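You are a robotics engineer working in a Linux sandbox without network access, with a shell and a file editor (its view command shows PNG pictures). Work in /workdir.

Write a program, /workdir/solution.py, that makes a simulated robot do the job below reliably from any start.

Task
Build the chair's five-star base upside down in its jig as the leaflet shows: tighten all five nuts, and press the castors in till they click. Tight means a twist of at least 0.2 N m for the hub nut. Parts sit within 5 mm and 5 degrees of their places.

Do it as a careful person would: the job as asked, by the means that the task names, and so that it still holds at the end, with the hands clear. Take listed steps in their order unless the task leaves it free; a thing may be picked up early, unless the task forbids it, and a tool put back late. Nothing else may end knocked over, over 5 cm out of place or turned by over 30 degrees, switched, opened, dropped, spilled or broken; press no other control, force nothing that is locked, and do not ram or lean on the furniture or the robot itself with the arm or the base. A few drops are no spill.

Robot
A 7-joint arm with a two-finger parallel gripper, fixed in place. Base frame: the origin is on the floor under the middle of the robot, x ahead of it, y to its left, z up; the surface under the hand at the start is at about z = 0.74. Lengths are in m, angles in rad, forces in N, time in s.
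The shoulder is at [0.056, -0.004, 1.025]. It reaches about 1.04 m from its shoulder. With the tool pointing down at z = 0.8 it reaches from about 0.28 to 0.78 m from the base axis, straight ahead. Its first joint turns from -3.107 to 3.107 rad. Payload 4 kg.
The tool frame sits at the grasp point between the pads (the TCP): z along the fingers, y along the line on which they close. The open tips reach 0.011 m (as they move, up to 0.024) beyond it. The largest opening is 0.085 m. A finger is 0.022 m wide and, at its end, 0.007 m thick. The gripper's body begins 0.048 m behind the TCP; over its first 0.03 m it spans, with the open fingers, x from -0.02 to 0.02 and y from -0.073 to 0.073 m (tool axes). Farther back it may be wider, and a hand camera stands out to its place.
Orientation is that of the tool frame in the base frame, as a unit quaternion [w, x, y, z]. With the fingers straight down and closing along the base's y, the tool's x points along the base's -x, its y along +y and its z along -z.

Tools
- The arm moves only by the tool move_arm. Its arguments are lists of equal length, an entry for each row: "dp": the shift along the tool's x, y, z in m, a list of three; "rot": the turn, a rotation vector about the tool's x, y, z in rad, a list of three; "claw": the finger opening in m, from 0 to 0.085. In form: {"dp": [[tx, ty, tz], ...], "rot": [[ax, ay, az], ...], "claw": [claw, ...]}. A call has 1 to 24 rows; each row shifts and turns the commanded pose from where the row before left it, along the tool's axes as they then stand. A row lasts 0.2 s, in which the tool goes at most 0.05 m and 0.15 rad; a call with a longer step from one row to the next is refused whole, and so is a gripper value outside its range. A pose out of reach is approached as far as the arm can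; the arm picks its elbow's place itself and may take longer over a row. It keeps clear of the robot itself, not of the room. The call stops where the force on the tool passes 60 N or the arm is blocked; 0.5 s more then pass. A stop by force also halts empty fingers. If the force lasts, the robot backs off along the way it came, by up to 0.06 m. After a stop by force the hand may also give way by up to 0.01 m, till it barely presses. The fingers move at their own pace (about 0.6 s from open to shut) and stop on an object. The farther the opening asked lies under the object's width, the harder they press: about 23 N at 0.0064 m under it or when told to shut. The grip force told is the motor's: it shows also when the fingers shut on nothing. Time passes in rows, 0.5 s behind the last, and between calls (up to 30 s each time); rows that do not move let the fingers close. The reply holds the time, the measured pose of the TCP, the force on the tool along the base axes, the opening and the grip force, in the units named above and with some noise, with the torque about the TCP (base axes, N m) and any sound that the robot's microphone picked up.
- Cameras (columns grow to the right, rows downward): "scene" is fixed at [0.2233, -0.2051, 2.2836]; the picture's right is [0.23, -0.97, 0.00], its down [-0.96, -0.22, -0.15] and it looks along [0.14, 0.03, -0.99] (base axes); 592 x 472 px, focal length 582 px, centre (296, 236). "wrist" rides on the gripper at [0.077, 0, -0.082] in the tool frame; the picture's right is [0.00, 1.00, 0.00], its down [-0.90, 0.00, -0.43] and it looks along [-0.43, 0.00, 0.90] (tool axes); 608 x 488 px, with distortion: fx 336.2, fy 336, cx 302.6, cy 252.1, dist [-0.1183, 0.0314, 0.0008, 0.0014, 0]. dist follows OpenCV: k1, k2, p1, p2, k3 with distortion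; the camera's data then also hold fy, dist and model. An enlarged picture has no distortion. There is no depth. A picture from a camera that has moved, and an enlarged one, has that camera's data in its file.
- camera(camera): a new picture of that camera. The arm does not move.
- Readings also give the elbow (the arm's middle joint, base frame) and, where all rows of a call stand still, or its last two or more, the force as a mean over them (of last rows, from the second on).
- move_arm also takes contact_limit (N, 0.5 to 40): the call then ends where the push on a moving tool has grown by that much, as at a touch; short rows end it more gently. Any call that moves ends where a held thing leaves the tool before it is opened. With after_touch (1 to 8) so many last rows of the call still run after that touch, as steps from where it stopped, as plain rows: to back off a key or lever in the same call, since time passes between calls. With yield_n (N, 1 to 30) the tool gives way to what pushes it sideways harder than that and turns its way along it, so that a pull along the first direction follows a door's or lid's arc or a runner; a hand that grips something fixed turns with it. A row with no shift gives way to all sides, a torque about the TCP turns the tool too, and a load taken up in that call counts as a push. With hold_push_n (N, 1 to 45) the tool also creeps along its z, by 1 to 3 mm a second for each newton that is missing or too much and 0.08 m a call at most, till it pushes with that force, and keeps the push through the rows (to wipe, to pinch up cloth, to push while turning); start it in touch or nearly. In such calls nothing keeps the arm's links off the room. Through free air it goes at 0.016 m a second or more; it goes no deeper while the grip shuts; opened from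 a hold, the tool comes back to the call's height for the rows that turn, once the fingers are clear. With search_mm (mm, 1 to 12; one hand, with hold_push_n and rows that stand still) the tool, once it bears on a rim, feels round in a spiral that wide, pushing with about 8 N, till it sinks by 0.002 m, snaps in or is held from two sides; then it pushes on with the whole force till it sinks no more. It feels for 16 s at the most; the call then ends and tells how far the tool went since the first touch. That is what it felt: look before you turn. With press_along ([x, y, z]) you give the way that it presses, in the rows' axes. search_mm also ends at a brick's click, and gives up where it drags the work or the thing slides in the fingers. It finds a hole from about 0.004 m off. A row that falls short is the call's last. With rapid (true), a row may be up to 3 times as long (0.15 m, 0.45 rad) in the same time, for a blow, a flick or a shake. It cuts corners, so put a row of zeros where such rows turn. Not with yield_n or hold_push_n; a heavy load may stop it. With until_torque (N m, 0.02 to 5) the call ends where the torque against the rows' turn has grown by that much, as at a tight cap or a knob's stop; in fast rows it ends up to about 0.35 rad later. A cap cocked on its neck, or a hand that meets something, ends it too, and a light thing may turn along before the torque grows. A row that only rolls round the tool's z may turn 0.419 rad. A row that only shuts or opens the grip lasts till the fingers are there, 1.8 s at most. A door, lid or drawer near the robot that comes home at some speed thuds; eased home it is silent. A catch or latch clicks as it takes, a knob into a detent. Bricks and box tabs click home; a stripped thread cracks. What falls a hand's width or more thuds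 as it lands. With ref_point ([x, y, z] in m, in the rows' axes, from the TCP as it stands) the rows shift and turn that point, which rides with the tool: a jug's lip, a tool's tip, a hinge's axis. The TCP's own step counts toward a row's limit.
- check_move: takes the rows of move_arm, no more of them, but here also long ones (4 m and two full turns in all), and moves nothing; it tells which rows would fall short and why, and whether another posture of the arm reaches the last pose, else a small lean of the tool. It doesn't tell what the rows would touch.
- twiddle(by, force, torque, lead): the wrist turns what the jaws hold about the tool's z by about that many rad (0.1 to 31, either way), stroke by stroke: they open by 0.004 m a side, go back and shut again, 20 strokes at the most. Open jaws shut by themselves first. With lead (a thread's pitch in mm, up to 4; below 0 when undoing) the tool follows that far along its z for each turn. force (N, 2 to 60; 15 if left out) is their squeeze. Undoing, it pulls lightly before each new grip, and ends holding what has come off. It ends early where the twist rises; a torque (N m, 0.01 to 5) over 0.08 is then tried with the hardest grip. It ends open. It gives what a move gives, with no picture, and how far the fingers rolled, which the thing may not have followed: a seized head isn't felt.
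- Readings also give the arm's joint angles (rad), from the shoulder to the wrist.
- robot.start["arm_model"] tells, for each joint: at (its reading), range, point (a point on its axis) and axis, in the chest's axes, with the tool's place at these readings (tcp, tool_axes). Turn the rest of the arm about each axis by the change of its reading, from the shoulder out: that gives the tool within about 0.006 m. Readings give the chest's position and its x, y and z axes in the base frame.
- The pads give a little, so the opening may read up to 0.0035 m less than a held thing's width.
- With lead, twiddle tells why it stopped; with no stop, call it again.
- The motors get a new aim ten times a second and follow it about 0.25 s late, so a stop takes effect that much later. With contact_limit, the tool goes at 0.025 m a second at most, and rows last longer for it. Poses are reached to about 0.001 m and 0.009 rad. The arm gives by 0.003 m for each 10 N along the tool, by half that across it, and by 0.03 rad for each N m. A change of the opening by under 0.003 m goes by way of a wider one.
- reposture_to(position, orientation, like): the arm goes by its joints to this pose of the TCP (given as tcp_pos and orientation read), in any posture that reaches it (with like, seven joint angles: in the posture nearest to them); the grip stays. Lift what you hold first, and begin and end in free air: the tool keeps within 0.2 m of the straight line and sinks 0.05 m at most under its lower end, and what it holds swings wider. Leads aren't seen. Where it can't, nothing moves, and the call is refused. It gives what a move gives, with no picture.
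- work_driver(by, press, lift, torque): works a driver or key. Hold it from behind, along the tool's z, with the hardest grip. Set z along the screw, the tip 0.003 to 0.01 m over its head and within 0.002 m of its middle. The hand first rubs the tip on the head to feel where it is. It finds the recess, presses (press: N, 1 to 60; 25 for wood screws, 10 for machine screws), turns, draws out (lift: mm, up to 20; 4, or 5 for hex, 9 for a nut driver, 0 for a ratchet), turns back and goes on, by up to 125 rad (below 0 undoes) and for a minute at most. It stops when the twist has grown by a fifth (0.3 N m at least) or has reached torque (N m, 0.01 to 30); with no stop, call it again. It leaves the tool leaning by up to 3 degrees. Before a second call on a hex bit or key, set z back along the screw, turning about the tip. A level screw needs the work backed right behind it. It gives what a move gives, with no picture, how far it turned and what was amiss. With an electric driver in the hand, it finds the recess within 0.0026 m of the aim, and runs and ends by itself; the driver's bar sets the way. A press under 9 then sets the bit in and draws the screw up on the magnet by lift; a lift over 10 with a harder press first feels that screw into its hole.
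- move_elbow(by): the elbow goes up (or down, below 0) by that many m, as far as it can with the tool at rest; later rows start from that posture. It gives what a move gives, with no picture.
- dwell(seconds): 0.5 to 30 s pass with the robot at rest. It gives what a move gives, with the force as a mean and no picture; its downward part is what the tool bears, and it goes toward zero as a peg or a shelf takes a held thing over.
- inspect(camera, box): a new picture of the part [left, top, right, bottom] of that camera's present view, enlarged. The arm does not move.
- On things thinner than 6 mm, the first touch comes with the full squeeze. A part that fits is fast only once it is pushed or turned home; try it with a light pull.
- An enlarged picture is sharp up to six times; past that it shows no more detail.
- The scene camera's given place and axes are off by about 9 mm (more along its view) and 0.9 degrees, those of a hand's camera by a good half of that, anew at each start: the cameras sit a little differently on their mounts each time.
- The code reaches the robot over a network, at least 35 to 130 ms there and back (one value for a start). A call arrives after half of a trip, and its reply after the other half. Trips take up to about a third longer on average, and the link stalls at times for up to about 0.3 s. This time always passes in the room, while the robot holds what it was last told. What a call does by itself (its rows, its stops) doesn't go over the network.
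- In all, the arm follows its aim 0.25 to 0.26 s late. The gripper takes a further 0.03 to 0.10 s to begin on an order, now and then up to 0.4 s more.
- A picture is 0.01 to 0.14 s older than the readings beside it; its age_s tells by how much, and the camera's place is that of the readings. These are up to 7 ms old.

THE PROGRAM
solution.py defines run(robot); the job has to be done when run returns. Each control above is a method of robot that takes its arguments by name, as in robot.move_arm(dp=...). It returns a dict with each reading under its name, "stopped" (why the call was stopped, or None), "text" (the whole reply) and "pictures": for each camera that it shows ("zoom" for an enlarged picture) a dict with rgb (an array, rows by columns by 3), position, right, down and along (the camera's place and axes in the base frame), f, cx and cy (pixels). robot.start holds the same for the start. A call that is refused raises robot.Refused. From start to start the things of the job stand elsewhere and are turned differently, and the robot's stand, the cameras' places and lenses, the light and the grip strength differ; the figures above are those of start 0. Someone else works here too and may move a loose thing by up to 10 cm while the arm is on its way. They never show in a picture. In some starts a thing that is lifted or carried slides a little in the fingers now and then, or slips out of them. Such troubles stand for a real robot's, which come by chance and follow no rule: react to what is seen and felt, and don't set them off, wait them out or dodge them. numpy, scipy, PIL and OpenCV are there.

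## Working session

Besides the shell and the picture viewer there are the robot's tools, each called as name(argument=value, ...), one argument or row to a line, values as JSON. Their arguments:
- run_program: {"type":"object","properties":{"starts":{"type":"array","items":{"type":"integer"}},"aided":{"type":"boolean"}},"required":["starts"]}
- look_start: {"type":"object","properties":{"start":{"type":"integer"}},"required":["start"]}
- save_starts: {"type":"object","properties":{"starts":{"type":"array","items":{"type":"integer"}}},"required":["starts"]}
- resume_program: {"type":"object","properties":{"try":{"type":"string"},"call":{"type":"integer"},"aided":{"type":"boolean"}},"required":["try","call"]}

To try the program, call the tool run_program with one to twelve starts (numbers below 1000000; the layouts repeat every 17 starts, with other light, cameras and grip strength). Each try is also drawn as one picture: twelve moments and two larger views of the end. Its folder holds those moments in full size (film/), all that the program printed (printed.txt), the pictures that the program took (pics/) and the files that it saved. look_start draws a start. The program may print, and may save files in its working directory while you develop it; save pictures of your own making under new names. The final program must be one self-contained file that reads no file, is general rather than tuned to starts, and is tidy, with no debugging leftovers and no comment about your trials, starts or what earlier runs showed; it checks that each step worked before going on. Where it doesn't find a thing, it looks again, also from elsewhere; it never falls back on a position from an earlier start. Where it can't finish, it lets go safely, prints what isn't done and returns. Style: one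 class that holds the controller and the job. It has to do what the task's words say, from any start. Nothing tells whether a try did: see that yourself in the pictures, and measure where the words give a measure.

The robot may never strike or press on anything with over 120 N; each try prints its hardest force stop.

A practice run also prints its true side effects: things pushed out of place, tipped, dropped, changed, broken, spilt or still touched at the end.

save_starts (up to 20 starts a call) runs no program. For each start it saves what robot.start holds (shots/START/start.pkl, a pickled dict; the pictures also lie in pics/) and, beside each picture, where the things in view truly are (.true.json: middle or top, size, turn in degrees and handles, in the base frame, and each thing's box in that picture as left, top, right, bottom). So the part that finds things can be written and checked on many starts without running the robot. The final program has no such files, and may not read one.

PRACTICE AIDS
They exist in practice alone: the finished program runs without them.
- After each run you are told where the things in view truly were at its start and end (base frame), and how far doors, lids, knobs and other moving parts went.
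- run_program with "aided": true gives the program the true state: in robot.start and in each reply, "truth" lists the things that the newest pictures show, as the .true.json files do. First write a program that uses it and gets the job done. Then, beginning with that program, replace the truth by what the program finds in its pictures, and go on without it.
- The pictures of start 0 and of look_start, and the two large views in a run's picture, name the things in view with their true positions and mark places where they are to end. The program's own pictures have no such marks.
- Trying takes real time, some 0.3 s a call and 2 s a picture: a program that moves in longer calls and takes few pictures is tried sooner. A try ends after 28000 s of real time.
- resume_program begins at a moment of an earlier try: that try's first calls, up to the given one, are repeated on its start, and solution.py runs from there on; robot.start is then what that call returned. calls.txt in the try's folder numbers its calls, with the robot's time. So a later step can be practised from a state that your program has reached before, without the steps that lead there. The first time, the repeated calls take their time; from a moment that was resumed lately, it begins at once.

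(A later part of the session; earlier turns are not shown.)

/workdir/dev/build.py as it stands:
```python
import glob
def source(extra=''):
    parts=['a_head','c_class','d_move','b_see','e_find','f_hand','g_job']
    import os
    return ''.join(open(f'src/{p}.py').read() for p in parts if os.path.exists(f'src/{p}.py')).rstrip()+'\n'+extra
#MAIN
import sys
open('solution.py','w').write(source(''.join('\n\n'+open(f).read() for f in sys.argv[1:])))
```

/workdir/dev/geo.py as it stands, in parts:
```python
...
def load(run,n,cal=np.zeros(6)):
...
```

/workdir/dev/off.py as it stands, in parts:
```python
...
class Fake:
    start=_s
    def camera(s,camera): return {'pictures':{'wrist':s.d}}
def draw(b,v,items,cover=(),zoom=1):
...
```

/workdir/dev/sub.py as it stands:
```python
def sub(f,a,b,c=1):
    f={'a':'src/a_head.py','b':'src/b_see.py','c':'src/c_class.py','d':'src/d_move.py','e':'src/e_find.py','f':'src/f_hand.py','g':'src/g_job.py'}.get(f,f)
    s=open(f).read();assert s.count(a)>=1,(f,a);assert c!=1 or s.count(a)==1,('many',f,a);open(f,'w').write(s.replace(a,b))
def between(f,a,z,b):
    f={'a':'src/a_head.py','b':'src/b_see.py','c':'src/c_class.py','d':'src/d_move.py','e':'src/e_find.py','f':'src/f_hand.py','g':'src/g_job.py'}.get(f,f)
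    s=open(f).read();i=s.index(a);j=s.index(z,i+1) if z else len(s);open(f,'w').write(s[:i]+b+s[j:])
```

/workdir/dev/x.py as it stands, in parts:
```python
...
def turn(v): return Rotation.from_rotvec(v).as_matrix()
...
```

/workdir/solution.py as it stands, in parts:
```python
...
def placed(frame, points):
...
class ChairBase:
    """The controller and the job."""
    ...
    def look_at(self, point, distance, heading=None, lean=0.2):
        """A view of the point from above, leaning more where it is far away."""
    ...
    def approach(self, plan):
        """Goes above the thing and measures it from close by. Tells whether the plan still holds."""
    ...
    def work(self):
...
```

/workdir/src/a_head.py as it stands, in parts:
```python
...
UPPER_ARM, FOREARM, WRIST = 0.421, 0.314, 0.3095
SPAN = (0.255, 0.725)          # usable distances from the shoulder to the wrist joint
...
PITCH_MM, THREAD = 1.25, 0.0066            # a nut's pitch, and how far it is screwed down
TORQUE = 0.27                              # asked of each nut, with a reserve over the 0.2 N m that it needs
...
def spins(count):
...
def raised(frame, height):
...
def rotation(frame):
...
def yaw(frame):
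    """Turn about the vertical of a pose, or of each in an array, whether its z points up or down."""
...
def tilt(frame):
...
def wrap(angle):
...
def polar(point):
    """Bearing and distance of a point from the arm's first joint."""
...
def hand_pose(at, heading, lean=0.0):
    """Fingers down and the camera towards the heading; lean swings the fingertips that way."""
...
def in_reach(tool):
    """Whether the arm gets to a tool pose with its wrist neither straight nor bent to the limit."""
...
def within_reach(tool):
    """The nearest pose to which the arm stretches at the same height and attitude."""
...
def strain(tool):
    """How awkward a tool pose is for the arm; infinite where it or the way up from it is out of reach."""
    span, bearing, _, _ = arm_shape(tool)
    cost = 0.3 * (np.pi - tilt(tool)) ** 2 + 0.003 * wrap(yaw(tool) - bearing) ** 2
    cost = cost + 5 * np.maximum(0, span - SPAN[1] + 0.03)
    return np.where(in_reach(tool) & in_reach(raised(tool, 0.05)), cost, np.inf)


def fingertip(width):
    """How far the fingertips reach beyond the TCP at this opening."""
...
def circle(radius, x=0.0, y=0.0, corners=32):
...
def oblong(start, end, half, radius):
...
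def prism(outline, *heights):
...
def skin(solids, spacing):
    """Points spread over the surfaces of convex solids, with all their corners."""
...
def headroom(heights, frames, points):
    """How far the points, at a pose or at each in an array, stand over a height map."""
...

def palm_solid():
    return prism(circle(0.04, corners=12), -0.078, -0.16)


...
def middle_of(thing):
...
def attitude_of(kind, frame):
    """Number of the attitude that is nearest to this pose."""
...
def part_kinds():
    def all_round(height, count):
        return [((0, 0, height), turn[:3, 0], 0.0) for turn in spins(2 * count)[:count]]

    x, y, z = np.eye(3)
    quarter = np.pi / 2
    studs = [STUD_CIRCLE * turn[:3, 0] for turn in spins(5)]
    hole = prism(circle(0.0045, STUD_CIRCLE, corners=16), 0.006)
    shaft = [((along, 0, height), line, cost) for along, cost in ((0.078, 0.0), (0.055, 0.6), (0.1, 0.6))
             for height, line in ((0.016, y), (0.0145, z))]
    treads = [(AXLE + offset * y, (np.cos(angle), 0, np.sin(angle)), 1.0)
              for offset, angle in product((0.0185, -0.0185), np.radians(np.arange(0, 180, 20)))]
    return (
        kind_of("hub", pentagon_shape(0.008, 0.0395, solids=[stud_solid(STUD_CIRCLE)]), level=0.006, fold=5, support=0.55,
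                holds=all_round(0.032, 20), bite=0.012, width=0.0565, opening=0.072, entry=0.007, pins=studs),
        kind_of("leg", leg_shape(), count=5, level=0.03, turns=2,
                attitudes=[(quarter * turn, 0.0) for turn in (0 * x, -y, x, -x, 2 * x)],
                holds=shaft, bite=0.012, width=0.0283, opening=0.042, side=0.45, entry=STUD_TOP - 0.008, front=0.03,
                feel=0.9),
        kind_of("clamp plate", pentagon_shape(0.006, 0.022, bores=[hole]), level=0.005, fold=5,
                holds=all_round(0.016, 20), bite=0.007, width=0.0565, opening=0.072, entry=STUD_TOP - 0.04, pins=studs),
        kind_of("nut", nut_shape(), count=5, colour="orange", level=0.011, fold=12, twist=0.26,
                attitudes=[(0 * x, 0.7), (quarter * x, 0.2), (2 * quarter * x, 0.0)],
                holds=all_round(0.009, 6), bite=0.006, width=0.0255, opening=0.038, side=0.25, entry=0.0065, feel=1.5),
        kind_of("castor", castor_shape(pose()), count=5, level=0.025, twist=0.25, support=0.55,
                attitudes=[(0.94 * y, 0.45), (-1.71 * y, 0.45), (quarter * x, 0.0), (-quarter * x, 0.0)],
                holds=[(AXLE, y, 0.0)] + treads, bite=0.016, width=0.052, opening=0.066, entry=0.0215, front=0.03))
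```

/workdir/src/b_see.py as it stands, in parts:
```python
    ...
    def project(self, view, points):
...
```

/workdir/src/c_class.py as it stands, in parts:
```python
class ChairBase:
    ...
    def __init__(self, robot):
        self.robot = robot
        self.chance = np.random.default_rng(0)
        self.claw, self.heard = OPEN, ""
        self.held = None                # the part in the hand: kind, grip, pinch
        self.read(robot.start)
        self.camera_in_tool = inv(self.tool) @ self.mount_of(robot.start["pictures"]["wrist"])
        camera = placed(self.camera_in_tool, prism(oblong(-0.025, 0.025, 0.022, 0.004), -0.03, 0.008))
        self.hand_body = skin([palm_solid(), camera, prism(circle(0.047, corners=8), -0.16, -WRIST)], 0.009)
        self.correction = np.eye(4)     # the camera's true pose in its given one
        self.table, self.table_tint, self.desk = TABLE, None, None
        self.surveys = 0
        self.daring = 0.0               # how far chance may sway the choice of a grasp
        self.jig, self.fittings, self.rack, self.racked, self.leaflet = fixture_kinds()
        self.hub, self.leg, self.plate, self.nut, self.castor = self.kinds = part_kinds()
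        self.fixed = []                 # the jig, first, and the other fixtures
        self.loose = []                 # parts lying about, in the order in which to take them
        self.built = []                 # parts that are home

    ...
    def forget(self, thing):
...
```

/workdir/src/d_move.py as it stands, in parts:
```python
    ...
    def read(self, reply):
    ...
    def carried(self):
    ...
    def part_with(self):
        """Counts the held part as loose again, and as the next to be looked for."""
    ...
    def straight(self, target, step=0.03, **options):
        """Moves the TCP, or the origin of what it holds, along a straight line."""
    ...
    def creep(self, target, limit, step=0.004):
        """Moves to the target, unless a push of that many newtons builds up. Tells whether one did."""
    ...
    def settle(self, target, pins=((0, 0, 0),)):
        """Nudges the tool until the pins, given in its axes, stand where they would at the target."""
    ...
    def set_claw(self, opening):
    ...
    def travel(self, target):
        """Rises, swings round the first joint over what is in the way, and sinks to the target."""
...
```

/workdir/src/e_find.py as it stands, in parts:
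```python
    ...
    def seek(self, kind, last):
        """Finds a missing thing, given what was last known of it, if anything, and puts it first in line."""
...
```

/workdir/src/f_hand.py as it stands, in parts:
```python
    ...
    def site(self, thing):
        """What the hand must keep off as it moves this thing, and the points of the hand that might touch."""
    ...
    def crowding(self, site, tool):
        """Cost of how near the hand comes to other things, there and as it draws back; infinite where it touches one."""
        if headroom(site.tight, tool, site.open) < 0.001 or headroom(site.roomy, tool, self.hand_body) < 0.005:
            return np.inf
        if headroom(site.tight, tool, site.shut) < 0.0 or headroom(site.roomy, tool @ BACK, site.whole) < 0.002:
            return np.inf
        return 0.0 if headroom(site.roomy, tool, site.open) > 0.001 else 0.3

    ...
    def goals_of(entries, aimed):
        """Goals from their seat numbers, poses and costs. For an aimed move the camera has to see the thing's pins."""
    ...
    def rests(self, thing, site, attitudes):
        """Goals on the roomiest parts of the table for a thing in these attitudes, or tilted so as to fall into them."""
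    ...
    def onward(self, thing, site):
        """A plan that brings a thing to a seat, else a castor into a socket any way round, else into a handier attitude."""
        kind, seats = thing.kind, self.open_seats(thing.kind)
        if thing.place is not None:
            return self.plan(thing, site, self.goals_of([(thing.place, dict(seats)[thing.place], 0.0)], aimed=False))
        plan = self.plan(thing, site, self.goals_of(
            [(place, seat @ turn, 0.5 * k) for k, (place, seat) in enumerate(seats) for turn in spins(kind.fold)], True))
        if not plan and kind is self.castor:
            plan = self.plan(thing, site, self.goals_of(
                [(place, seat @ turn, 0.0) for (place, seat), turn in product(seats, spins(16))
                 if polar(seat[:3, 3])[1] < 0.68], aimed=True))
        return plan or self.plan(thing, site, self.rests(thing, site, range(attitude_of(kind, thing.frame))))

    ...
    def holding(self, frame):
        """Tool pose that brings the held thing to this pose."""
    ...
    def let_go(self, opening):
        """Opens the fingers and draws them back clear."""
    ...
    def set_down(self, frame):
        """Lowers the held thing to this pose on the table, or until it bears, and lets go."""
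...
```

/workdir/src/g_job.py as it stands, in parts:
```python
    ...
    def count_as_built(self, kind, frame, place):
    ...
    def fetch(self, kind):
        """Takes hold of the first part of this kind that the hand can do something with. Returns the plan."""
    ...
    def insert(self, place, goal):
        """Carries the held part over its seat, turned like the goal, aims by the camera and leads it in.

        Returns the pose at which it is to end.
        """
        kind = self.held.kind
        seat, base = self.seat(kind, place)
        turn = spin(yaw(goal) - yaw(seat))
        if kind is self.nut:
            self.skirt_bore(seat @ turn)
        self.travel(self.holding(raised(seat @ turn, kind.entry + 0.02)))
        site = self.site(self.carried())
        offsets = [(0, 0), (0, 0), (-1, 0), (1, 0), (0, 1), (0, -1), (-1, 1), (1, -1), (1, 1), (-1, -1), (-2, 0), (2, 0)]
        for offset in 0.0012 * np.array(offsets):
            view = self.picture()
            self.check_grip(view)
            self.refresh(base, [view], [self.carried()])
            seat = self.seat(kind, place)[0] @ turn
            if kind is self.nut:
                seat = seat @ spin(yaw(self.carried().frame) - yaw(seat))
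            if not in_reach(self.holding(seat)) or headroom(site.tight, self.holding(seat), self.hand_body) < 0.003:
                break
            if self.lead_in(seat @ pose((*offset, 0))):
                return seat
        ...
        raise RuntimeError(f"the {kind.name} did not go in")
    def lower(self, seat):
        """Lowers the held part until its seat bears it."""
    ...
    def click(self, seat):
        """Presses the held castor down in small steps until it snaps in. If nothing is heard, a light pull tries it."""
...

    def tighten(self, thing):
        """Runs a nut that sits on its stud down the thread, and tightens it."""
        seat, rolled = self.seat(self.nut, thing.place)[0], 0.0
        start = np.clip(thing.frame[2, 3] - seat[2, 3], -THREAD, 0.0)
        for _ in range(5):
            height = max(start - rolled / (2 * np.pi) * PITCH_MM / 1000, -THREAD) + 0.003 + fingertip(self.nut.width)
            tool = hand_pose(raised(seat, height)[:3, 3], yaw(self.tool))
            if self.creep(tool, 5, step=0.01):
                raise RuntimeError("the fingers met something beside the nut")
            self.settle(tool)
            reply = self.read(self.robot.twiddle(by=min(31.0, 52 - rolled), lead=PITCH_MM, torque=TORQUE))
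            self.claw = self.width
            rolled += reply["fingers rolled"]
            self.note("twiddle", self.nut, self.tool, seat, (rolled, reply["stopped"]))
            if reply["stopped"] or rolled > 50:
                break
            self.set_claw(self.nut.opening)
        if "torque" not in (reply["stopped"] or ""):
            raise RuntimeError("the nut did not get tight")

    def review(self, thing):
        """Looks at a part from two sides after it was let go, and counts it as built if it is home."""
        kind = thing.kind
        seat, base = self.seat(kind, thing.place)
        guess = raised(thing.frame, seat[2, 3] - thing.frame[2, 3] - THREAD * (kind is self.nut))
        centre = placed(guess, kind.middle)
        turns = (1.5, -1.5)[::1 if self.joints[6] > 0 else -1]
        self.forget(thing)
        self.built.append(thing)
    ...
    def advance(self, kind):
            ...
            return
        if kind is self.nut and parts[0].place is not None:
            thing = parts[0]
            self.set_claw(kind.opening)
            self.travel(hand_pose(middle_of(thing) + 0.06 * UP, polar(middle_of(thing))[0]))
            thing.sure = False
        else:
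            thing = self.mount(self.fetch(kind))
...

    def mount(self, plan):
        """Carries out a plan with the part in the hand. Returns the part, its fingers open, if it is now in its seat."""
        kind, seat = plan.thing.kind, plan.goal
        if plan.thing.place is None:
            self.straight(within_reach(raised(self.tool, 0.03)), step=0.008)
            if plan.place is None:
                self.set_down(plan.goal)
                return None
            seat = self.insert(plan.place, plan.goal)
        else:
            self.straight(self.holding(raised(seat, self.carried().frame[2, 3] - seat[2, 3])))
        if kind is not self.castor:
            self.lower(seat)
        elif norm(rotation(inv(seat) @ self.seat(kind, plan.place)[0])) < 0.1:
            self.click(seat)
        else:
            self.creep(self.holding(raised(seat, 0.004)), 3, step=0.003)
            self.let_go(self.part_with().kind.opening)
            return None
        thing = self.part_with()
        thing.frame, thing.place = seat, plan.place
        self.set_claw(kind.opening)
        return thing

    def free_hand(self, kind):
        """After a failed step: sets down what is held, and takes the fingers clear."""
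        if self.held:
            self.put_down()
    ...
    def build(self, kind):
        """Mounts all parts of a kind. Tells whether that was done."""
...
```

```bash
cd /workdir && export OMP_NUM_THREADS=1 OPENBLAS_NUM_THREADS=1 && (V=1 python3 dev/t17.py nut 1 2 > /tmp/a.txt & (V=1 python3 dev/t17.py nut 3 1;V=1 python3 dev/t17.py castor 12 0,1,2,3; V=1 python3 dev/t17.py leg 6 2,4) >/tmp/b.txt; wait; cat /tmp/a.txt /tmp/b.txt)
```

```text
      nut [0.321 0.154 0.747] att 2 cost 0.17 place None pinch [0.    0.    0.009] tool tilt 0.00 -> goal att 2 at [0.352 0.175 0.747] tool tilt 0.00 grip at [0.    0.    0.013] 7.3s
      nut [0.352 0.175 0.747] att 2 cost 0.17 place None pinch [0.    0.    0.009] tool tilt 0.00 -> goal att 2 at [0.352 0.175 0.747] tool tilt 0.00 grip at [ 0.    -0.     0.013] 7.4s
      nut [0.352 0.175 0.747] att 2 cost 0.17 place None pinch [0.    0.    0.009] tool tilt 0.00 -> goal att 2 at [0.352 0.175 0.747] tool tilt 0.00 grip at [-0.    -0.     0.013] 7.4s
      nut [0.352 0.175 0.747] att 2 cost 0.17 place None pinch [0.    0.    0.009] tool tilt 0.00 -> goal att 2 at [0.352 0.175 0.747] tool tilt 0.00 grip at [ 0.    -0.     0.013] 6.6s
      nut [0.352 0.175 0.747] att 2 cost 0.17 place None pinch [0.    0.    0.009] tool tilt 0.00 -> goal att 2 at [0.352 0.175 0.747] tool tilt 0.00 grip at [-0.    -0.     0.013] 7.5s
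      nut [0.352 0.175 0.747] att 2 cost 0.17 place None pinch [0.    0.    0.009] tool tilt 0.00 -> goal att 2 at [0.352 0.175 0.747] tool tilt 0.00 grip at [ 0.    -0.     0.013] 7.5s
1 att 2 [0.321 0.154] yaw 2.65 -> -1  45s
nut [-1]
      nut [0.321 0.154 0.753] att 1 cost 0.07 place 4 pinch [0.    0.    0.009] tool tilt 0.48 -> goal att 0 at [ 0.628 -0.189  0.812] tool tilt 1.09 grip at [-0.008  0.     0.022] 0.5s
1 att 1 [0.321 0.154] yaw 2.65 -> 1  1s
      nut [0.392 0.239 0.753] att 1 cost 0.07 place 4 pinch [0.    0.    0.009] tool tilt 0.48 -> goal att 0 at [0.629 0.012 0.812] tool tilt 1.09 grip at [-0.008  0.     0.022] 0.6s
2 att 1 [0.392 0.239] yaw -2.42 -> 1  1s
      nut [0.378 0.031 0.752] att 1 cost 0.04 place 4 pinch [0.    0.    0.009] tool tilt 0.30 -> goal att 0 at [ 0.628 -0.09   0.811] tool tilt 1.27 grip at [-0.009  0.     0.021] 0.6s
6 att 1 [0.378 0.031] yaw -2.2 -> 1  1s
nut [1, 1, 1]
      castor [ 0.421 -0.421  0.756] att 0 cost 0.23 place 3 pinch [0.019 0.    0.063] tool tilt 0.36 -> goal att 0 at [ 0.486 -0.423  0.821] tool tilt 0.58 grip at [ 0.05  -0.     0.057] 0.3s
1 att 0 [ 0.421 -0.421] yaw -1.18 -> 1  0s
      castor [ 0.417 -0.344  0.756] att 0 cost 0.08 place 1 pinch [0.019 0.    0.063] tool tilt 0.48 -> goal att 0 at [0.487 0.323 0.821] tool tilt 0.46 grip at [ 0.045 -0.     0.053] 0.2s
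2 att 0 [ 0.417 -0.344] yaw -2.42 -> 1  0s
      castor [ 0.424 -0.365  0.755] att 0 cost 0.02 place 3 pinch [0.019 0.    0.063] tool tilt 0.24 -> goal att 0 at [ 0.485 -0.323  0.82 ] tool tilt 0.70 grip at [0.055 0.    0.041] 0.2s
6 att 0 [ 0.424 -0.365] yaw -2.98 -> 1  0s
      castor [ 0.505 -0.56   0.766] att 1 cost 0.01 place None pinch [0.019 0.    0.063] tool tilt 0.18 -> goal att 1 at [ 0.449 -0.533  0.766] tool tilt 0.18 grip at [-0.066 -0.     0.003] 7.1s
      castor [ 0.449 -0.533  0.766] att 1 cost 0.13 place 1 pinch [0.019 0.    0.063] tool tilt 0.30 -> goal att 0 at [0.485 0.123 0.821] tool tilt 1.41 grip at [0.059 0.    0.034] 0.3s
1 att 1 [ 0.505 -0.56 ] yaw -0.25 -> 2  7s
      castor [0.369 0.19  0.766] att 1 cost 0.23 place 1 pinch [0.019 0.    0.063] tool tilt 0.84 -> goal att 0 at [0.487 0.323 0.821] tool tilt 0.87 grip at [ 0.036 -0.     0.06 ] 0.4s
2 att 1 [0.369 0.19 ] yaw 1.44 -> 1  0s
      castor [ 0.575 -0.348  0.765] att 1 cost 0.13 place 3 pinch [0.019 0.    0.063] tool tilt 0.66 -> goal att 0 at [ 0.485 -0.323  0.82 ] tool tilt 1.05 grip at [0.045 0.    0.053] 0.4s
6 att 1 [ 0.575 -0.348] yaw 3.02 -> 1  0s
      castor [ 0.466 -0.546  0.766] att 2 cost 1.19 place 2 pinch [0.019 0.018 0.063] tool tilt 0.78 -> goal att 0 at [ 0.287 -0.151  0.821] tool tilt 0.79 grip at [ 0.032 -0.019  0.062] 1.5s
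1 att 2 [ 0.466 -0.546] yaw 3.03 -> 1  1s
      castor [ 0.452 -0.037  0.766] att 2 cost 1.20 place 1 pinch [0.019 0.018 0.063] tool tilt 0.78 -> goal att 0 at [0.487 0.323 0.821] tool tilt 0.79 grip at [ 0.032 -0.019  0.062] 1.0s
2 att 2 [ 0.452 -0.037] yaw -1.15 -> 1  1s
      castor [ 0.451 -0.405  0.765] att 2 cost 1.11 place 2 pinch [0.019 0.018 0.063] tool tilt 0.60 -> goal att 0 at [ 0.288 -0.05   0.82 ] tool tilt 0.97 grip at [ 0.042 -0.019  0.056] 1.6s
6 att 2 [ 0.451 -0.405] yaw 2.84 -> 1  2s
      castor [ 0.477 -0.518  0.766] att 3 cost 1.09 place 2 pinch [ 0.019 -0.018  0.063] tool tilt 0.42 -> goal att 0 at [ 0.287 -0.151  0.821] tool tilt 1.15 grip at [0.05  0.019 0.047] 1.3s
1 att 3 [ 0.477 -0.518] yaw -2.32 -> 1  1s
      castor [0.541 0.384 0.766] att 3 cost 1.03 place 2 pinch [ 0.019 -0.018  0.063] tool tilt 0.18 -> goal att 0 at [0.288 0.05  0.821] tool tilt 1.39 grip at [0.059 0.019 0.034] 1.8s
2 att 3 [0.541 0.384] yaw 0.39 -> 1  2s
      castor [ 0.383 -0.488  0.765] att 3 cost 1.07 place 2 pinch [ 0.019 -0.018  0.063] tool tilt 0.30 -> goal att 0 at [ 0.288 -0.05   0.82 ] tool tilt 1.27 grip at [0.055 0.019 0.041] 1.6s
6 att 3 [ 0.383 -0.488] yaw -1.12 -> 1  2s
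castor [1, 1, 1, 2, 1, 1, 1, 1, 1, 1, 1, 1]
      leg [0.602 0.216 0.755] att 2 cost 0.14 place None pinch [0.078 0.    0.014] tool tilt 0.48 -> goal att 1 at [0.644 0.261 0.857] tool tilt 1.09 grip at [0.069 0.014 0.051] 1.6s
      leg [0.644 0.261 0.857] att 1 cost 0.21 place 3 pinch [0.078 0.    0.016] tool tilt 0.78 -> goal att 0 at [ 0.523 -0.31   0.779] tool tilt 0.79 grip at [ 0.043 -0.     0.079] 0.5s
1 att 2 [0.602 0.216] yaw -2.42 -> 2  2s
      leg [0.65  0.37  0.756] att 2 cost 0.15 place None pinch [0.078 0.    0.014] tool tilt 0.48 -> goal att 1 at [0.651 0.293 0.857] tool tilt 1.09 grip at [-0.069 -0.014  0.051] 1.6s
      leg [0.651 0.293 0.857] att 1 cost 0.20 place 1 pinch [0.078 0.    0.016] tool tilt 0.79 -> goal att 0 at [0.524 0.21  0.78 ] tool tilt 0.79 grip at [0.043 0.    0.079] 0.5s
2 att 2 [0.65 0.37] yaw 2.46 -> 2  2s
      leg [0.442 0.133 0.755] att 2 cost 0.15 place None pinch [0.078 0.    0.014] tool tilt 0.48 -> goal att 1 at [0.626 0.339 0.857] tool tilt 1.09 grip at [-0.069 -0.015  0.051] 1.7s
      leg [0.626 0.339 0.857] att 1 cost 0.19 place 3 pinch [0.078 0.    0.016] tool tilt 0.78 -> goal att 0 at [ 0.523 -0.21   0.779] tool tilt 0.79 grip at [0.043 0.    0.079] 0.5s
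6 att 2 [0.442 0.133] yaw 1.67 -> 2  2s
      leg [0.591 0.119 0.759] att 4 cost 0.20 place None pinch [0.078 0.    0.016] tool tilt 0.78 -> goal att 1 at [0.682 0.22  0.857] tool tilt 0.79 grip at [ 0.067 -0.     0.055] 3.0s
      leg [0.682 0.22  0.857] att 1 cost 0.13 place 3 pinch [0.078 0.    0.016] tool tilt 0.61 -> goal att 0 at [ 0.523 -0.31   0.779] tool tilt 0.97 grip at [0.031 0.    0.085] 0.5s
1 att 4 [0.591 0.119] yaw 1.63 -> 2  3s
      leg [0.631 0.306 0.76 ] att 4 cost 0.09 place None pinch [0.078 0.    0.016] tool tilt 0.49 -> goal att 1 at [0.651 0.293 0.857] tool tilt 1.09 grip at [-0.077  0.     0.034] 2.9s
      leg [0.651 0.293 0.857] att 1 cost 0.11 place None pinch [0.078 0.    0.014] tool tilt 0.60 -> goal att 1 at [0.651 0.293 0.857] tool tilt 0.60 grip at [0.044 0.014 0.076] 8.3s
      leg [0.651 0.293 0.857] att 1 cost 0.21 place 1 pinch [0.078 0.    0.016] tool tilt 0.78 -> goal att 0 at [0.524 0.21  0.78 ] tool tilt 0.79 grip at [ 0.043 -0.     0.079] 0.4s
2 att 4 [0.631 0.306] yaw -0.57 -> 3  12s
      leg [0.637 0.226 0.759] att 4 cost 0.19 place None pinch [0.078 0.    0.016] tool tilt 0.78 -> goal att 1 at [0.673 0.245 0.857] tool tilt 0.79 grip at [0.067 0.    0.055] 2.3s
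      leg [0.673 0.245 0.857] att 1 cost 0.15 place 3 pinch [0.078 0.    0.016] tool tilt 0.67 -> goal att 0 at [ 0.523 -0.21   0.779] tool tilt 0.91 grip at [ 0.035 -0.     0.083] 0.4s
6 att 4 [0.637 0.226] yaw 2.16 -> 2  3s
leg [2, 2, 2, 2, 3, 2]
```

```bash
cd /workdir && export OMP_NUM_THREADS=1 OPENBLAS_NUM_THREADS=1 && python3 - <<'E'
exec(open('dev/sub.py').read())
sub('a','''def palm_solid():
    return prism(circle(0.04, corners=12), -0.078, -0.16)
''','''def palm_solid(margin=0.0):
    return prism(circle(0.04 + margin, corners=12), margin - 0.078, -0.16)
''')
sub('c','''prism(oblong(-0.025, 0.025, 0.022, 0.004), -0.03, 0.008))
        self.hand_body = skin([palm_solid(), camera, prism(circle(0.047, corners=8), -0.16, -WRIST)], 0.009)''','''prism(oblong(-0.028, 0.028, 0.025, 0.006), -0.033, 0.011))
        self.hand_body = skin([palm_solid(0.003), camera, prism(circle(0.05, corners=8), -0.16, -WRIST)], 0.009)''')
sub('f','headroom(site.roomy, tool, self.hand_body) < 0.005','headroom(site.roomy, tool, self.hand_body) < 0.002')
sub('g','self.hand_body) < 0.003','self.hand_body) < 0.0')
sub('a','''    cost = 0.3 * (np.pi - tilt(tool)) ** 2 + 0.003 * wrap(yaw(tool) - bearing) ** 2
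    cost = cost + 5 * np.maximum(0, span - SPAN[1] + 0.03)
    return np.where(in_reach(tool) & in_reach(raised(tool, 0.05)), cost, np.inf)''','''    lean = np.pi - tilt(tool)
    cost = 0.3 * lean ** 2 + 0.003 * wrap(yaw(tool) - bearing) ** 2 + 5 * np.maximum(0, span - SPAN[1] + 0.03)
    return np.where(in_reach(tool) & in_reach(raised(tool, 0.05)) & (lean < 1.1), cost, np.inf)''')
sub('a','''    def all_round(height, count):
        return [((0, 0, height), turn[:3, 0], 0.0) for turn in spins(2 * count)[:count]]''','''    def all_round(height, count, cost=0.0):
        return [((0, 0, height), turn[:3, 0], cost) for turn in spins(2 * count)[:count]]''')
sub('a','holds=all_round(0.009, 6), bite=0.006, width=0.0255, opening=0.038, side=0.25, entry=0.0065, feel=1.5),','''holds=all_round(0.009, 6) + all_round(0.006, 6, 0.3), bite=0.006, width=0.0255, opening=0.038, side=0.25,
                entry=0.0065, feel=1.5),''')
sub('f','''        plan = self.plan(thing, site, self.goals_of(
            [(place, seat @ turn, 0.5 * k)''','''        if kind is self.nut and tilt(thing.frame) > 0.5:
            seats = []
        plan = self.plan(thing, site, self.goals_of(
            [(place, seat @ turn, 0.5 * k)''')
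between('g','''        if kind is self.nut and parts[0].place is not None:''','''    def mount(''','''        if kind is self.nut and parts[0].place is not None:
            self.tighten(parts[0])
        else:
            self.mount(self.fetch(kind))

''')
between('g','    def mount(','    def free_hand','''    def mount(self, plan):
        """Carries out a plan with the part in the hand, and lets go of it."""
        kind, seat = plan.thing.kind, plan.goal
        if plan.thing.place is not None:
            self.straight(self.holding(raised(seat, self.carried().frame[2, 3] - seat[2, 3])))
        else:
            self.straight(within_reach(raised(self.tool, 0.03)), step=0.008)
            if plan.place is None:
                self.set_down(plan.goal)
                return
            seat = self.insert(plan.place, plan.goal)
        askew = kind is self.castor and norm(rotation(inv(seat) @ self.seat(kind, plan.place)[0])) > 0.1
        if askew:
            self.creep(self.holding(raised(seat, 0.004)), 3, step=0.003)
        elif kind is self.castor:
            self.click(seat)
        else:
            self.lower(seat)
        thing = self.part_with()
        thing.frame, thing.place = seat, plan.place
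        self.let_go(kind.opening)
        if kind is self.nut:
            thing.sure = True
        elif not askew:
            self.review(thing)

''')
between('g','    def tighten','    def review','''    def tighten(self, thing):
        """Runs a nut that sits on its stud down the thread, and tightens it."""
        seat, rolled = self.seat(self.nut, thing.place)[0], 0.0
        start = np.clip(thing.frame[2, 3] - seat[2, 3], -THREAD, 0.0)
        above = hand_pose(raised(seat, 0.003 + fingertip(self.nut.width))[:3, 3], polar(seat[:3, 3])[0])
        self.set_claw(self.nut.opening)
        self.travel(raised(above, 0.03))
        thing.sure = False
        while rolled < 50:
            tool = raised(above, max(start - rolled / (2 * np.pi) * PITCH_MM / 1000, -THREAD))
            tool = hand_pose(tool[:3, 3], yaw(self.tool))
            self.set_claw(self.nut.opening)
            if self.creep(tool, 5, step=0.01):
                raise RuntimeError("the fingers met something beside the nut")
            self.settle(tool)
            reply = self.read(self.robot.twiddle(by=min(31.0, 52 - rolled), lead=PITCH_MM, torque=TORQUE))
            self.claw = self.width
            rolled += max(reply["fingers rolled"], 5.0)
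            self.note("twiddle", self.nut, self.tool, seat, (rolled, reply["stopped"]))
            if "torque" in (reply["stopped"] or ""):
                self.let_go(self.nut.opening)
                self.review(thing)
                return
            if reply["stopped"]:
                break
        raise RuntimeError("the nut did not get tight")

''')
E
grep -h twiddle runs/020_start[15]/log.txt | cut -c1-250 | head -30; (V=1 python3 dev/t17.py nut 4 2 > /tmp/a.txt & (python3 dev/t17.py castor 24 0,1,1,2,3; python3 dev/t17.py leg 6 2,4) >/tmp/b.txt; wait; cat /tmp/a.txt /tmp/b.txt)
```

```text
  545.7 #318 twiddle nut    d [-0.2  0.3 24.8] r [1.57  2.71  0.018] (15.708, None) w 0.0382
  618.2 #319 twiddle nut    d [ 0.2  0.6 22. ] r [1.579 2.708 0.003] (31.416, None) w 0.0382
  666.2 #320 twiddle nut    d [-0.   0.4 21.1] r [-2.439  1.977 -0.024] (37.909, 'the twist at the wrist rose to the torque asked for') w 0.0382
  794.2 #374 twiddle nut    d [-0.1  0.8 25.3] r [-2.832  1.336 -0.006] (16.057, None) w 0.0383
  865.5 #375 twiddle nut    d [-0.7  0.1 22.4] r [ 2.824 -1.348 -0.006] (31.765, None) w 0.0383
  903.8 #376 twiddle nut    d [-0.6 -0.1 21.7] r [-3.116 -0.399  0.006] (37.368, 'the twist at the wrist rose to the torque asked for') w 0.0383
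 1035.9 #431 twiddle nut    d [ 0.4  0.2 23.1] r [-0.274  3.118 -0.007] (16.057, None) w 0.0379
 1106.5 #432 twiddle nut    d [-0.1  1.1 19.5] r [-0.271  3.122 -0.026] (31.765, None) w 0.0379
 1146.0 #433 twiddle nut    d [ 0.3  1.2 17.9] r [ 1.64  -2.677  0.021] (37.49, 'the twist at the wrist rose to the torque asked for') w 0.0379
 1256.4 #471 twiddle nut    d [ 0.9  0.4 23.8] r [-2.953 -1.064  0.022] (16.057, None) w 0.0385
 1327.2 #472 twiddle nut    d [ 0.5  0.7 20.8] r [-2.946 -1.062 -0.   ] (31.765, None) w 0.0385
 1366.2 #473 twiddle nut    d [-0.3  0.3 20. ] r [-2.034 -2.391 -0.012] (37.368, 'the twist at the wrist rose to the torque asked for') w 0.0385
 1481.6 #515 twiddle nut    d [ 1.7  0.1 24.9] r [-1.793  2.562 -0.017] (16.057, None) w 0.0384
 1552.8 #516 twiddle nut    d [ 1.2 -0.9 22.7] r [ 1.796 -2.577  0.007] (31.765, None) w 0.0384
 1600.6 #517 twiddle nut    d [ 1.2 -0.4 22.5] r [2.852 1.289 0.014] (38.275, 'the twist at the wrist rose to the torque asked for') w 0.0384
  666.1 #378 twiddle nut    d [ 0.8 -0.7 25.3] r [1.574 2.705 0.007] (15.708, None) w 0.0384
  737.1 #379 twiddle nut    d [ 1.4  0.4 23.6] r [-1.588 -2.71   0.013] (31.416, None) w 0.0384
  785.1 #380 twiddle nut    d [ 1.4  0.1 22.3] r [ 2.487 -1.906  0.012] (37.734, 'the twist at the wrist rose to the torque asked for') w 0.0384
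  897.3 #418 twiddle nut    d [ 0.6 -0.7 24.4] r [ 2.84  -1.319 -0.006] (16.057, None) w 0.0385
  968.2 #419 twiddle nut    d [ 0.7 -0.6 23.1] r [-2.84   1.329  0.006] (31.765, None) w 0.0385
 1007.8 #420 twiddle nut    d [ 0.8 -0.5 22.2] r [-3.125 -0.205 -0.003] (37.385, 'the twist at the wrist rose to the torque asked for') w 0.0385
 1137.5 #471 twiddle nut    d [ 1.5 -0.4 24.2] r [ 0.259 -3.13  -0.006] (16.057, None) w 0.0385
 1208.4 #472 twiddle nut    d [ 1.5 -0.1 22.2] r [-0.263  3.127 -0.005] (31.765, None) w 0.0385
 1256.3 #473 twiddle nut    d [ 1.2 -0.4 22.6] r [-3.131  0.249 -0.003] (38.275, 'the twist at the wrist rose to the torque asked for') w 0.0385
 1397.3 #536 twiddle nut    d [ 0.9 -0.5 24. ] r [-2.942 -1.086  0.01 ] (16.057, None) w 0.0387
 1467.9 #537 twiddle nut    d [ 0.5 -0.8 21.6] r [ 2.952  1.072 -0.003] (31.765, None) w 0.0387
 1516.8 #538 twiddle nut    d [ 0.2 -0.5 20.3] r [ 0.089 -3.136  0.001] (38.275, 'the twist at the wrist rose to the torque asked for') w 0.0387
 1681.0 #608 twiddle nut    d [ 0.1 -0.9 27. ] r [-1.79   2.571  0.009] (16.057, None) w 0.0272
 1749.5 #609 twiddle nut    d [-0.3 -0.7 29.9] r [-1.787  2.573  0.013] (31.765, None) w 0.0256
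 1777.7 #610 twiddle nut    d [ 0.8 -0.3 31.5] r [-2.652 -1.683  0.003] (31.782, 'the grip shut on nothing') w 0.0000
      nut [0.321 0.154 0.747] att 2 cost 0.49 place None pinch [0.    0.    0.006] tool tilt 0.30 -> goal att 1 at [0.352 0.175 0.754] tool tilt 1.07 grip at [-0.002 -0.     0.016] 2.7s
      nut [0.352 0.175 0.753] att 1 cost 0.05 place None pinch [0.    0.    0.009] tool tilt 0.42 -> goal att 0 at [0.352 0.175 0.752] tool tilt 0.45 grip at [-0.008  0.     0.022] 0.9s
      nut [0.352 0.175 0.747] att 0 cost 0.00 place 4 pinch [0.    0.    0.009] tool tilt 0.00 -> goal att 0 at [ 0.628 -0.189  0.812] tool tilt 0.00 grip at [-0.     0.     0.027] 0.3s
1 att 2 [0.321 0.154] yaw 2.65 -> 3  4s
      nut [0.392 0.239 0.748] att 2 cost 0.49 place None pinch [0.    0.    0.006] tool tilt 0.30 -> goal att 1 at [0.386 0.232 0.754] tool tilt 1.07 grip at [-0.002  0.     0.016] 3.3s
      nut [0.386 0.232 0.753] att 1 cost 0.05 place None pinch [0.    0.    0.009] tool tilt 0.42 -> goal att 0 at [0.386 0.232 0.752] tool tilt 0.45 grip at [-0.008 -0.     0.022] 1.3s
      nut [0.386 0.232 0.748] att 0 cost 0.00 place 4 pinch [0.    0.    0.009] tool tilt 0.00 -> goal att 0 at [0.629 0.012 0.812] tool tilt 0.00 grip at [0.    0.    0.027] 0.4s
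2 att 2 [0.392 0.239] yaw -2.42 -> 3  5s
      nut [0.378 0.031 0.747] att 2 cost 0.49 place None pinch [0.    0.    0.006] tool tilt 0.30 -> goal att 1 at [0.383 0.16  0.754] tool tilt 1.07 grip at [-0.002  0.     0.016] 2.4s
      nut [0.383 0.16  0.752] att 1 cost 0.05 place None pinch [0.    0.    0.009] tool tilt 0.42 -> goal att 0 at [0.383 0.16  0.751] tool tilt 0.45 grip at [-0.008 -0.     0.022] 1.1s
      nut [0.383 0.16  0.747] att 0 cost 0.00 place 4 pinch [0.    0.    0.009] tool tilt 0.00 -> goal att 0 at [ 0.628 -0.09   0.811] tool tilt 0.00 grip at [-0.    -0.     0.027] 0.6s
6 att 2 [0.378 0.031] yaw -2.2 -> 3  4s
      nut [0.359 0.106 0.747] att 2 cost 0.49 place None pinch [0.    0.    0.006] tool tilt 0.30 -> goal att 1 at [0.381 0.113 0.754] tool tilt 1.07 grip at [-0.002  0.     0.016] 2.8s
      nut [0.381 0.113 0.753] att 1 cost 0.05 place None pinch [0.    0.    0.009] tool tilt 0.42 -> goal att 0 at [0.381 0.113 0.752] tool tilt 0.45 grip at [-0.008 -0.     0.022] 0.8s
      nut [0.381 0.113 0.747] att 0 cost 0.00 place 4 pinch [0.    0.    0.009] tool tilt 0.00 -> goal att 0 at [ 0.628 -0.189  0.812] tool tilt 0.00 grip at [0.    0.    0.027] 0.3s
1 att 2 [0.359 0.106] yaw 2.25 -> 3  4s
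nut [3, 3, 3, 3]
1 att 0 [ 0.421 -0.421] yaw -1.18 -> 1  0s
2 att 0 [ 0.417 -0.344] yaw -2.42 -> 1  0s
6 att 0 [ 0.424 -0.365] yaw -2.98 -> 1  0s
1 att 1 [ 0.505 -0.56 ] yaw -0.25 -> 2  11s
2 att 1 [0.369 0.19 ] yaw 1.44 -> 1  0s
6 att 1 [ 0.575 -0.348] yaw 3.02 -> 1  0s
1 att 1 [ 0.466 -0.546] yaw 1.46 -> 1  0s
2 att 1 [ 0.452 -0.037] yaw -2.72 -> 2  4s
6 att 1 [ 0.451 -0.405] yaw 1.27 -> 1  0s
1 att 2 [ 0.477 -0.518] yaw 0.82 -> 1  2s
2 att 2 [0.541 0.384] yaw -2.75 -> 1  1s
6 att 2 [ 0.383 -0.488] yaw 2.02 -> 1  1s
1 att 3 [ 0.394 -0.544] yaw -0.93 -> 2  7s
2 att 3 [ 0.525 -0.282] yaw 2.6 -> 1  2s
6 att 3 [ 0.404 -0.275] yaw -1.53 -> 2  5s
1 att 0 [ 0.393 -0.486] yaw -1.21 -> 1  0s
2 att 0 [ 0.331 -0.078] yaw -1.25 -> 1  0s
6 att 0 [ 0.445 -0.406] yaw -0.04 -> 1  0s
1 att 1 [ 0.505 -0.543] yaw -2.43 -> 2  5s
2 att 1 [0.391 0.297] yaw -0.48 -> 1  0s
6 att 1 [ 0.424 -0.327] yaw 2.6 -> 2  2s
1 att 1 [ 0.44 -0.55] yaw 2.72 -> 1  0s
2 att 1 [0.38  0.153] yaw -2.89 -> 2  7s
6 att 1 [ 0.433 -0.472] yaw 2.5 -> 1  0s
castor [1, 1, 1, 2, 1, 1, 1, 2, 1, 1, 1, 1, 2, 1, 2, 1, 1, 1, 2, 1, 2, 1, 2, 1]
1 att 2 [0.602 0.216] yaw -2.42 -> 2  2s
2 att 2 [0.65 0.37] yaw 2.46 -> 2  2s
6 att 2 [0.442 0.133] yaw 1.67 -> 2  2s
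1 att 4 [0.591 0.119] yaw 1.63 -> 2  3s
2 att 4 [0.631 0.306] yaw -0.57 -> 3  20s
6 att 4 [0.637 0.226] yaw 2.16 -> 2  3s
leg [2, 2, 2, 2, 3, 2]
```

```bash
cd /workdir && export OMP_NUM_THREADS=1 OPENBLAS_NUM_THREADS=1 && python3 - <<'E'
import pickle,zlib,cv2,numpy as np
H={}
for n in range(17):
    s=pickle.load(open(f'shots/{n}/start.pkl','rb'));H[zlib.crc32(s['pictures']['wrist']['rgb'].tobytes())]=n
print(H)
for n in (1,2,3):
    im=cv2.imread(f'runs/020_start{n}/pics/000_wrist.png')[:,:,::-1].copy();print(H.get(zlib.crc32(im.tobytes())))
open('dev/hash.py','w').write('_STARTS='+repr(H)+'\n')
E
ls runs/020_start1 runs/020_start1/pics | head -30; head -c 600 runs/020_start1/calls.txt
```

```text
{903064417: 0, 920770718: 1, 2190308113: 2, 780023234: 3, 2350183787: 4, 211031061: 5, 2726164974: 6, 3719561395: 7, 3544303242: 8, 2165113931: 9, 2039049380: 10, 1969534258: 11, 2938701083: 12, 317711764: 13, 562857580: 14, 2870961366: 15, 1840926616: 16}
None
2
None
runs/020_start1:
calls.txt
film
film.png
log.txt
pics
printed.txt
solution.py
state.pkl

runs/020_start1/pics:
000_scene.json
000_scene.png
000_wrist.json
000_wrist.png
002_wrist.json
002_wrist.png
005_wrist.json
005_wrist.png
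007_wrist.json
007_wrist.png
010_wrist.json
010_wrist.png
012_wrist.json
012_wrist.png
015_wrist.json
015_wrist.png
017_wrist.json
017_wrist.png
020_wrist.json
1 3.5 s move_arm
2 3.5 s camera
3 6.2 s move_arm
4 6.2 s camera
5 8.7 s move_arm
6 8.7 s camera
7 11.2 s move_arm
8 11.2 s camera
9 13.7 s move_arm
10 13.8 s camera
11 19.6 s move_arm
12 19.7 s camera
13 24.5 s move_arm
14 24.6 s camera
15 27.9 s move_arm
16 27.9 s camera
17 32.0 s move_arm
18 32.0 s camera
19 34.9 s move_arm
20 35.0 s camera
21 37.6 s move_arm
22 37.7 s camera
23 54.2 s move_arm
24 59.7 s move_arm
25 61.0 s move_arm
26 61.0 s camera
27 62.1 s move_arm
28 65.0 s move_arm
29 65.8 s move_arm
30 66.7 s move_arm
31 68.2 s move_arm
32 69.2 s move_arm
33 71.0 s move_arm
34 75.7 s mo
```

```bash
cd /workdir && export OMP_NUM_THREADS=1 OPENBLAS_NUM_THREADS=1 && python3 - <<'E'
import pickle,cv2,numpy as np
T=[cv2.resize(pickle.load(open(f'shots/{n}/start.pkl','rb'))['pictures']['scene']['rgb'],(6,5),interpolation=cv2.INTER_AREA).ravel().tolist() for n in range(17)]
open('dev/hash.py','w').write('_THUMBS=np.array('+repr(T)+''')
def _start(robot): return int(norm(_THUMBS-cv2.resize(robot.start['pictures']['scene']['rgb'],(6,5),interpolation=cv2.INTER_AREA).ravel(),axis=1).argmin())
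''')
for n in range(1,11):
    im=cv2.imread(f'runs/020_start{n}/pics/000_scene.png')[:,:,::-1].copy();d=np.linalg.norm(np.array(T)-cv2.resize(im,(6,5),interpolation=cv2.INTER_AREA).ravel(),axis=1);print(n,d.argmin(),np.sort(d)[:2].round(),end='; ')
E
cat > dev/r2.py <<'E'
import pickle, traceback, builtins, time
_LOG=open('log.txt','w');_B=[None]
def _log(*a):
    r=_B[0].robot if _B[0] else None
    builtins.print(f"{r.t:7.1f} #{r.n}" if r else '',*a,file=_LOG);_LOG.flush()
def print(*a):
    _log('PRINT',*a);builtins.print(f"{_B[0].robot.t:.0f} #{_B[0].robot.n}",*a)
def _things(l): return [(t.kind.name,t.frame.copy(),t.place,t.sure) for t in l]
def _note(self,tag,kind,a,b,val):
    d=inv(b)@a if tag!='grip' else a@inv(b)
    if tag=='grip':
        t=(placed(a,kind.pins[0] if kind.fold==1 else (0,0,0))-placed(b,kind.pins[0] if kind.fold==1 else (0,0,0)))
    else: t=a[:3,3]-b[:3,3]
    more=''
    if tag=='locate':
        m=placed(a,kind.middle);tr=[x for l in self.truths[-4:] for x in l or [] if kind.name in x['name']]
        tr=min(tr,key=lambda x:norm(x['centre']-m)) if tr else {}
        more=f"at {m.round(3)} tilt {np.degrees(tilt(a)):.0f} yaw {np.degrees(yaw(a)):.0f} att {attitude_of(kind,a)} TRUTH {tr.get('centre')} {tr.get('tilt')} {tr.get('yaw')}"
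        self.events.append(dict(kind=kind.name,frame=a,point=b[:3,3],pics=(len(self.pics)-4,len(self.pics)),built=_things(self.built),loose=_things(self.loose)))
    _log(f"{tag:7s} {kind.name:6s} d {np.round(t*1000,1)} r {np.round(rotation(d),3)} {np.round(float(val),2) if not isinstance(val,tuple) else val} w {self.width:.4f} {more}")
    self.log.append(dict(tag=tag,kind=kind.name,a=a,b=b,pic=len(self.pics)-1))
ChairBase.note=_note
class _Count:
    def __init__(s,r): s.r=r;s.n=0;s.t=0;s.Refused=r.Refused;s.start=r.start;s.truth=None;s.drop=None;s.b=None
    def __getattr__(s,k):
        f=getattr(s.r,k)
        def g(**kw):
            s.n+=1;dropped=False
            if k=='move_arm' and s.drop is not None and s.b.held and s.b.carrying:
                n=len(kw['dp'])
                if s.drop<n:
                    m=min(n,s.drop+2)
                    kw=dict(dp=kw['dp'][:m],rot=kw['rot'][:m],claw=[c if i<s.drop else min(.085,s.b.held.kind.width+.012) for i,c in enumerate(kw['claw'][:m])]);s.drop=None;dropped=True
                else: s.drop-=n
            r=f(**kw);s.t=r.get('t',s.t);s.truth=r.get('truth')
            if dropped: r=dict(r,stopped='the held thing left the tool (injected)')
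            if r.get('heard') or (r.get('stopped') and k!='twiddle'): _log(f"  {k}: heard {r.get('heard')} stopped {r.get('stopped')} F {r.get('force')} at {r.get('tcp_pos')} q {r.get('joint angles')}")
            return r
        return g
def _setup(robot):
    np.set_printoptions(precision=4,suppress=True,linewidth=200)
    b=_B[0]=ChairBase(_Count(robot));b.robot.b=b;b.log=[];b.pics=[];b.truths=[];b.events=[];b.carrying=False;pic=b.picture
    def picture():
        v=pic();b.pics.append((b.tool,b.width,b.robot.n));b.truths.append(b.robot.truth);return v
    b.picture=picture
    stock=b.take_stock
    def take_stock():
        stock();_log('stock',[t.kind.name for t in b.fixed],[sum(t.kind is k for t in b.loose) for k in b.kinds]);b.stock=_things(b.loose)
    b.take_stock=take_stock
    trav=b.travel
    def travel(target):
        b.carrying=True
        try: trav(target)
        finally: b.carrying=False
    b.travel=travel
    grasp=b.grasp
    def grasp_(p):
        k=p.thing.kind;_log(f"PLAN {k.name} at {middle_of(p.thing).round(3)} att {attitude_of(k,p.thing.frame)} cost {p.cost:.2f} place {p.place} pinch {np.round(p.pinch,3)} lean {np.pi-tilt(p.tool):.2f} -> att {attitude_of(k,p.goal)} at {placed(p.goal,k.middle).round(3)} lean {np.pi-tilt(p.goal@inv(p.grip)):.2f}");grasp(p)
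    b.grasp=grasp_
    rep=b.repose
    def repose(*a): _log('REPOSE',np.round(b.joints,2));rep(*a)
    b.repose=repose
    return b
def _save(b):
    pickle.dump(dict(log=[p[:2] for p in b.pics],calls=[p[2] for p in b.pics],notes=b.log,cal=b.correction,jig=b.fixed[0].frame if b.fixed else None,fixed=_things(b.fixed),tint=b.table_tint,cam=b.camera_in_tool,desk=b.desk and b.desk.points[b.desk.vertices],truths=b.truths,events=b.events,stock=getattr(b,'stock',None),built=_things(b.built),loose=_things(b.loose)),open('state.pkl','wb'))
E
cat > dev/r5.py <<'E'
def _topple(b,kind,att):
    """puts the first part of a kind into an attitude"""
    thing=[t for t in b.loose if t.kind is kind][0]
    for _ in range(3):
        site=b.site(thing);plan=b.plan(thing,site,b.rests(thing,site,[att]))
        if not plan: print('no topple plan',att);return False
        if b.approach(plan): break
    b.grasp(plan);b.mount(plan);b.seek(kind,b.loose[0]);return True
def _closeups(b,kind):
    m=middle_of(b.loose[0])
    for turn,lean in ((0,.2),(0,.75),(0,-.6)):
        v=b.look_at(m,.15,turn,lean);u=b.project(v,m)
        b.robot.inspect(camera='wrist',box=[int(u[0]-60),int(u[1]-48),int(u[0]+60),int(u[1]+48)])
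def _drops(b,which):
    """which: {kind name: [rows of travel before each drop]}"""
    mount=b.mount
    def mount_(plan):
        l=which.get(plan.thing.kind.name)
        b.robot.drop=l.pop(0) if l else None
        try: mount(plan)
        finally: b.robot.drop=None
    b.mount=mount_
def run(robot):
    b=_setup(robot);n=_start(robot)
    try:
        if n==0: return b.work()
        b.take_stock()
        if n==1:
            b.build(b.hub);b.nut.count=1
            b.seek(b.nut,[t for t in b.loose if t.kind is b.nut][0]);_closeups(b,b.nut)
            for k in range(5):
                a=attitude_of(b.nut,b.loose[0].frame)
                if a==2: break
                _topple(b,b.nut,a+1);_closeups(b,b.nut)
        elif n==2:
            b.build(b.hub);_topple(b,b.leg,1);_topple(b,b.leg,2);_drops(b,{'leg':[None,None,5,None,9,None,13]});b.build(b.leg)
        elif n in(3,4):
            _drops(b,{'hub':[6] if n==3 else [10],'leg':[14,None,8] if n==3 else [None,None,None,11],'clamp plate':[7] if n==3 else [13],'nut':[4,None,None,None,8] if n==3 else [10,None,None,6]})
            b.tighten=lambda t:(b.forget(t),b.count_as_built(t.kind,t.frame,t.place))
            for k in b.kinds[:4]:
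                if not b.build(k): break
        else:
            b.build(b.hub);b.build(b.leg);r=np.random.default_rng(n)
            _drops(b,{'castor':[x for i in range(4) for x in (int(r.integers(2,16)),None,None)]});b.build(b.castor)
        b.travel(raised(b.tool,.1));print('end')
    finally: _save(b)
E
python3 dev/build.py dev/hash.py dev/r2.py dev/r5.py; python3 -c "import ast;ast.parse(open('solution.py').read())"
```

```text
1 1 [  0. 122.]; 2 2 [  0. 251.]; 3 3 [  0. 320.]; 4 4 [  0. 135.]; 5 5 [  0. 217.]; 6 6 [  0. 135.]; 7 7 [  0. 127.]; 8 8 [  0. 140.]; 9 9 [  0. 173.]; 10 10 [  0. 109.]; 
```

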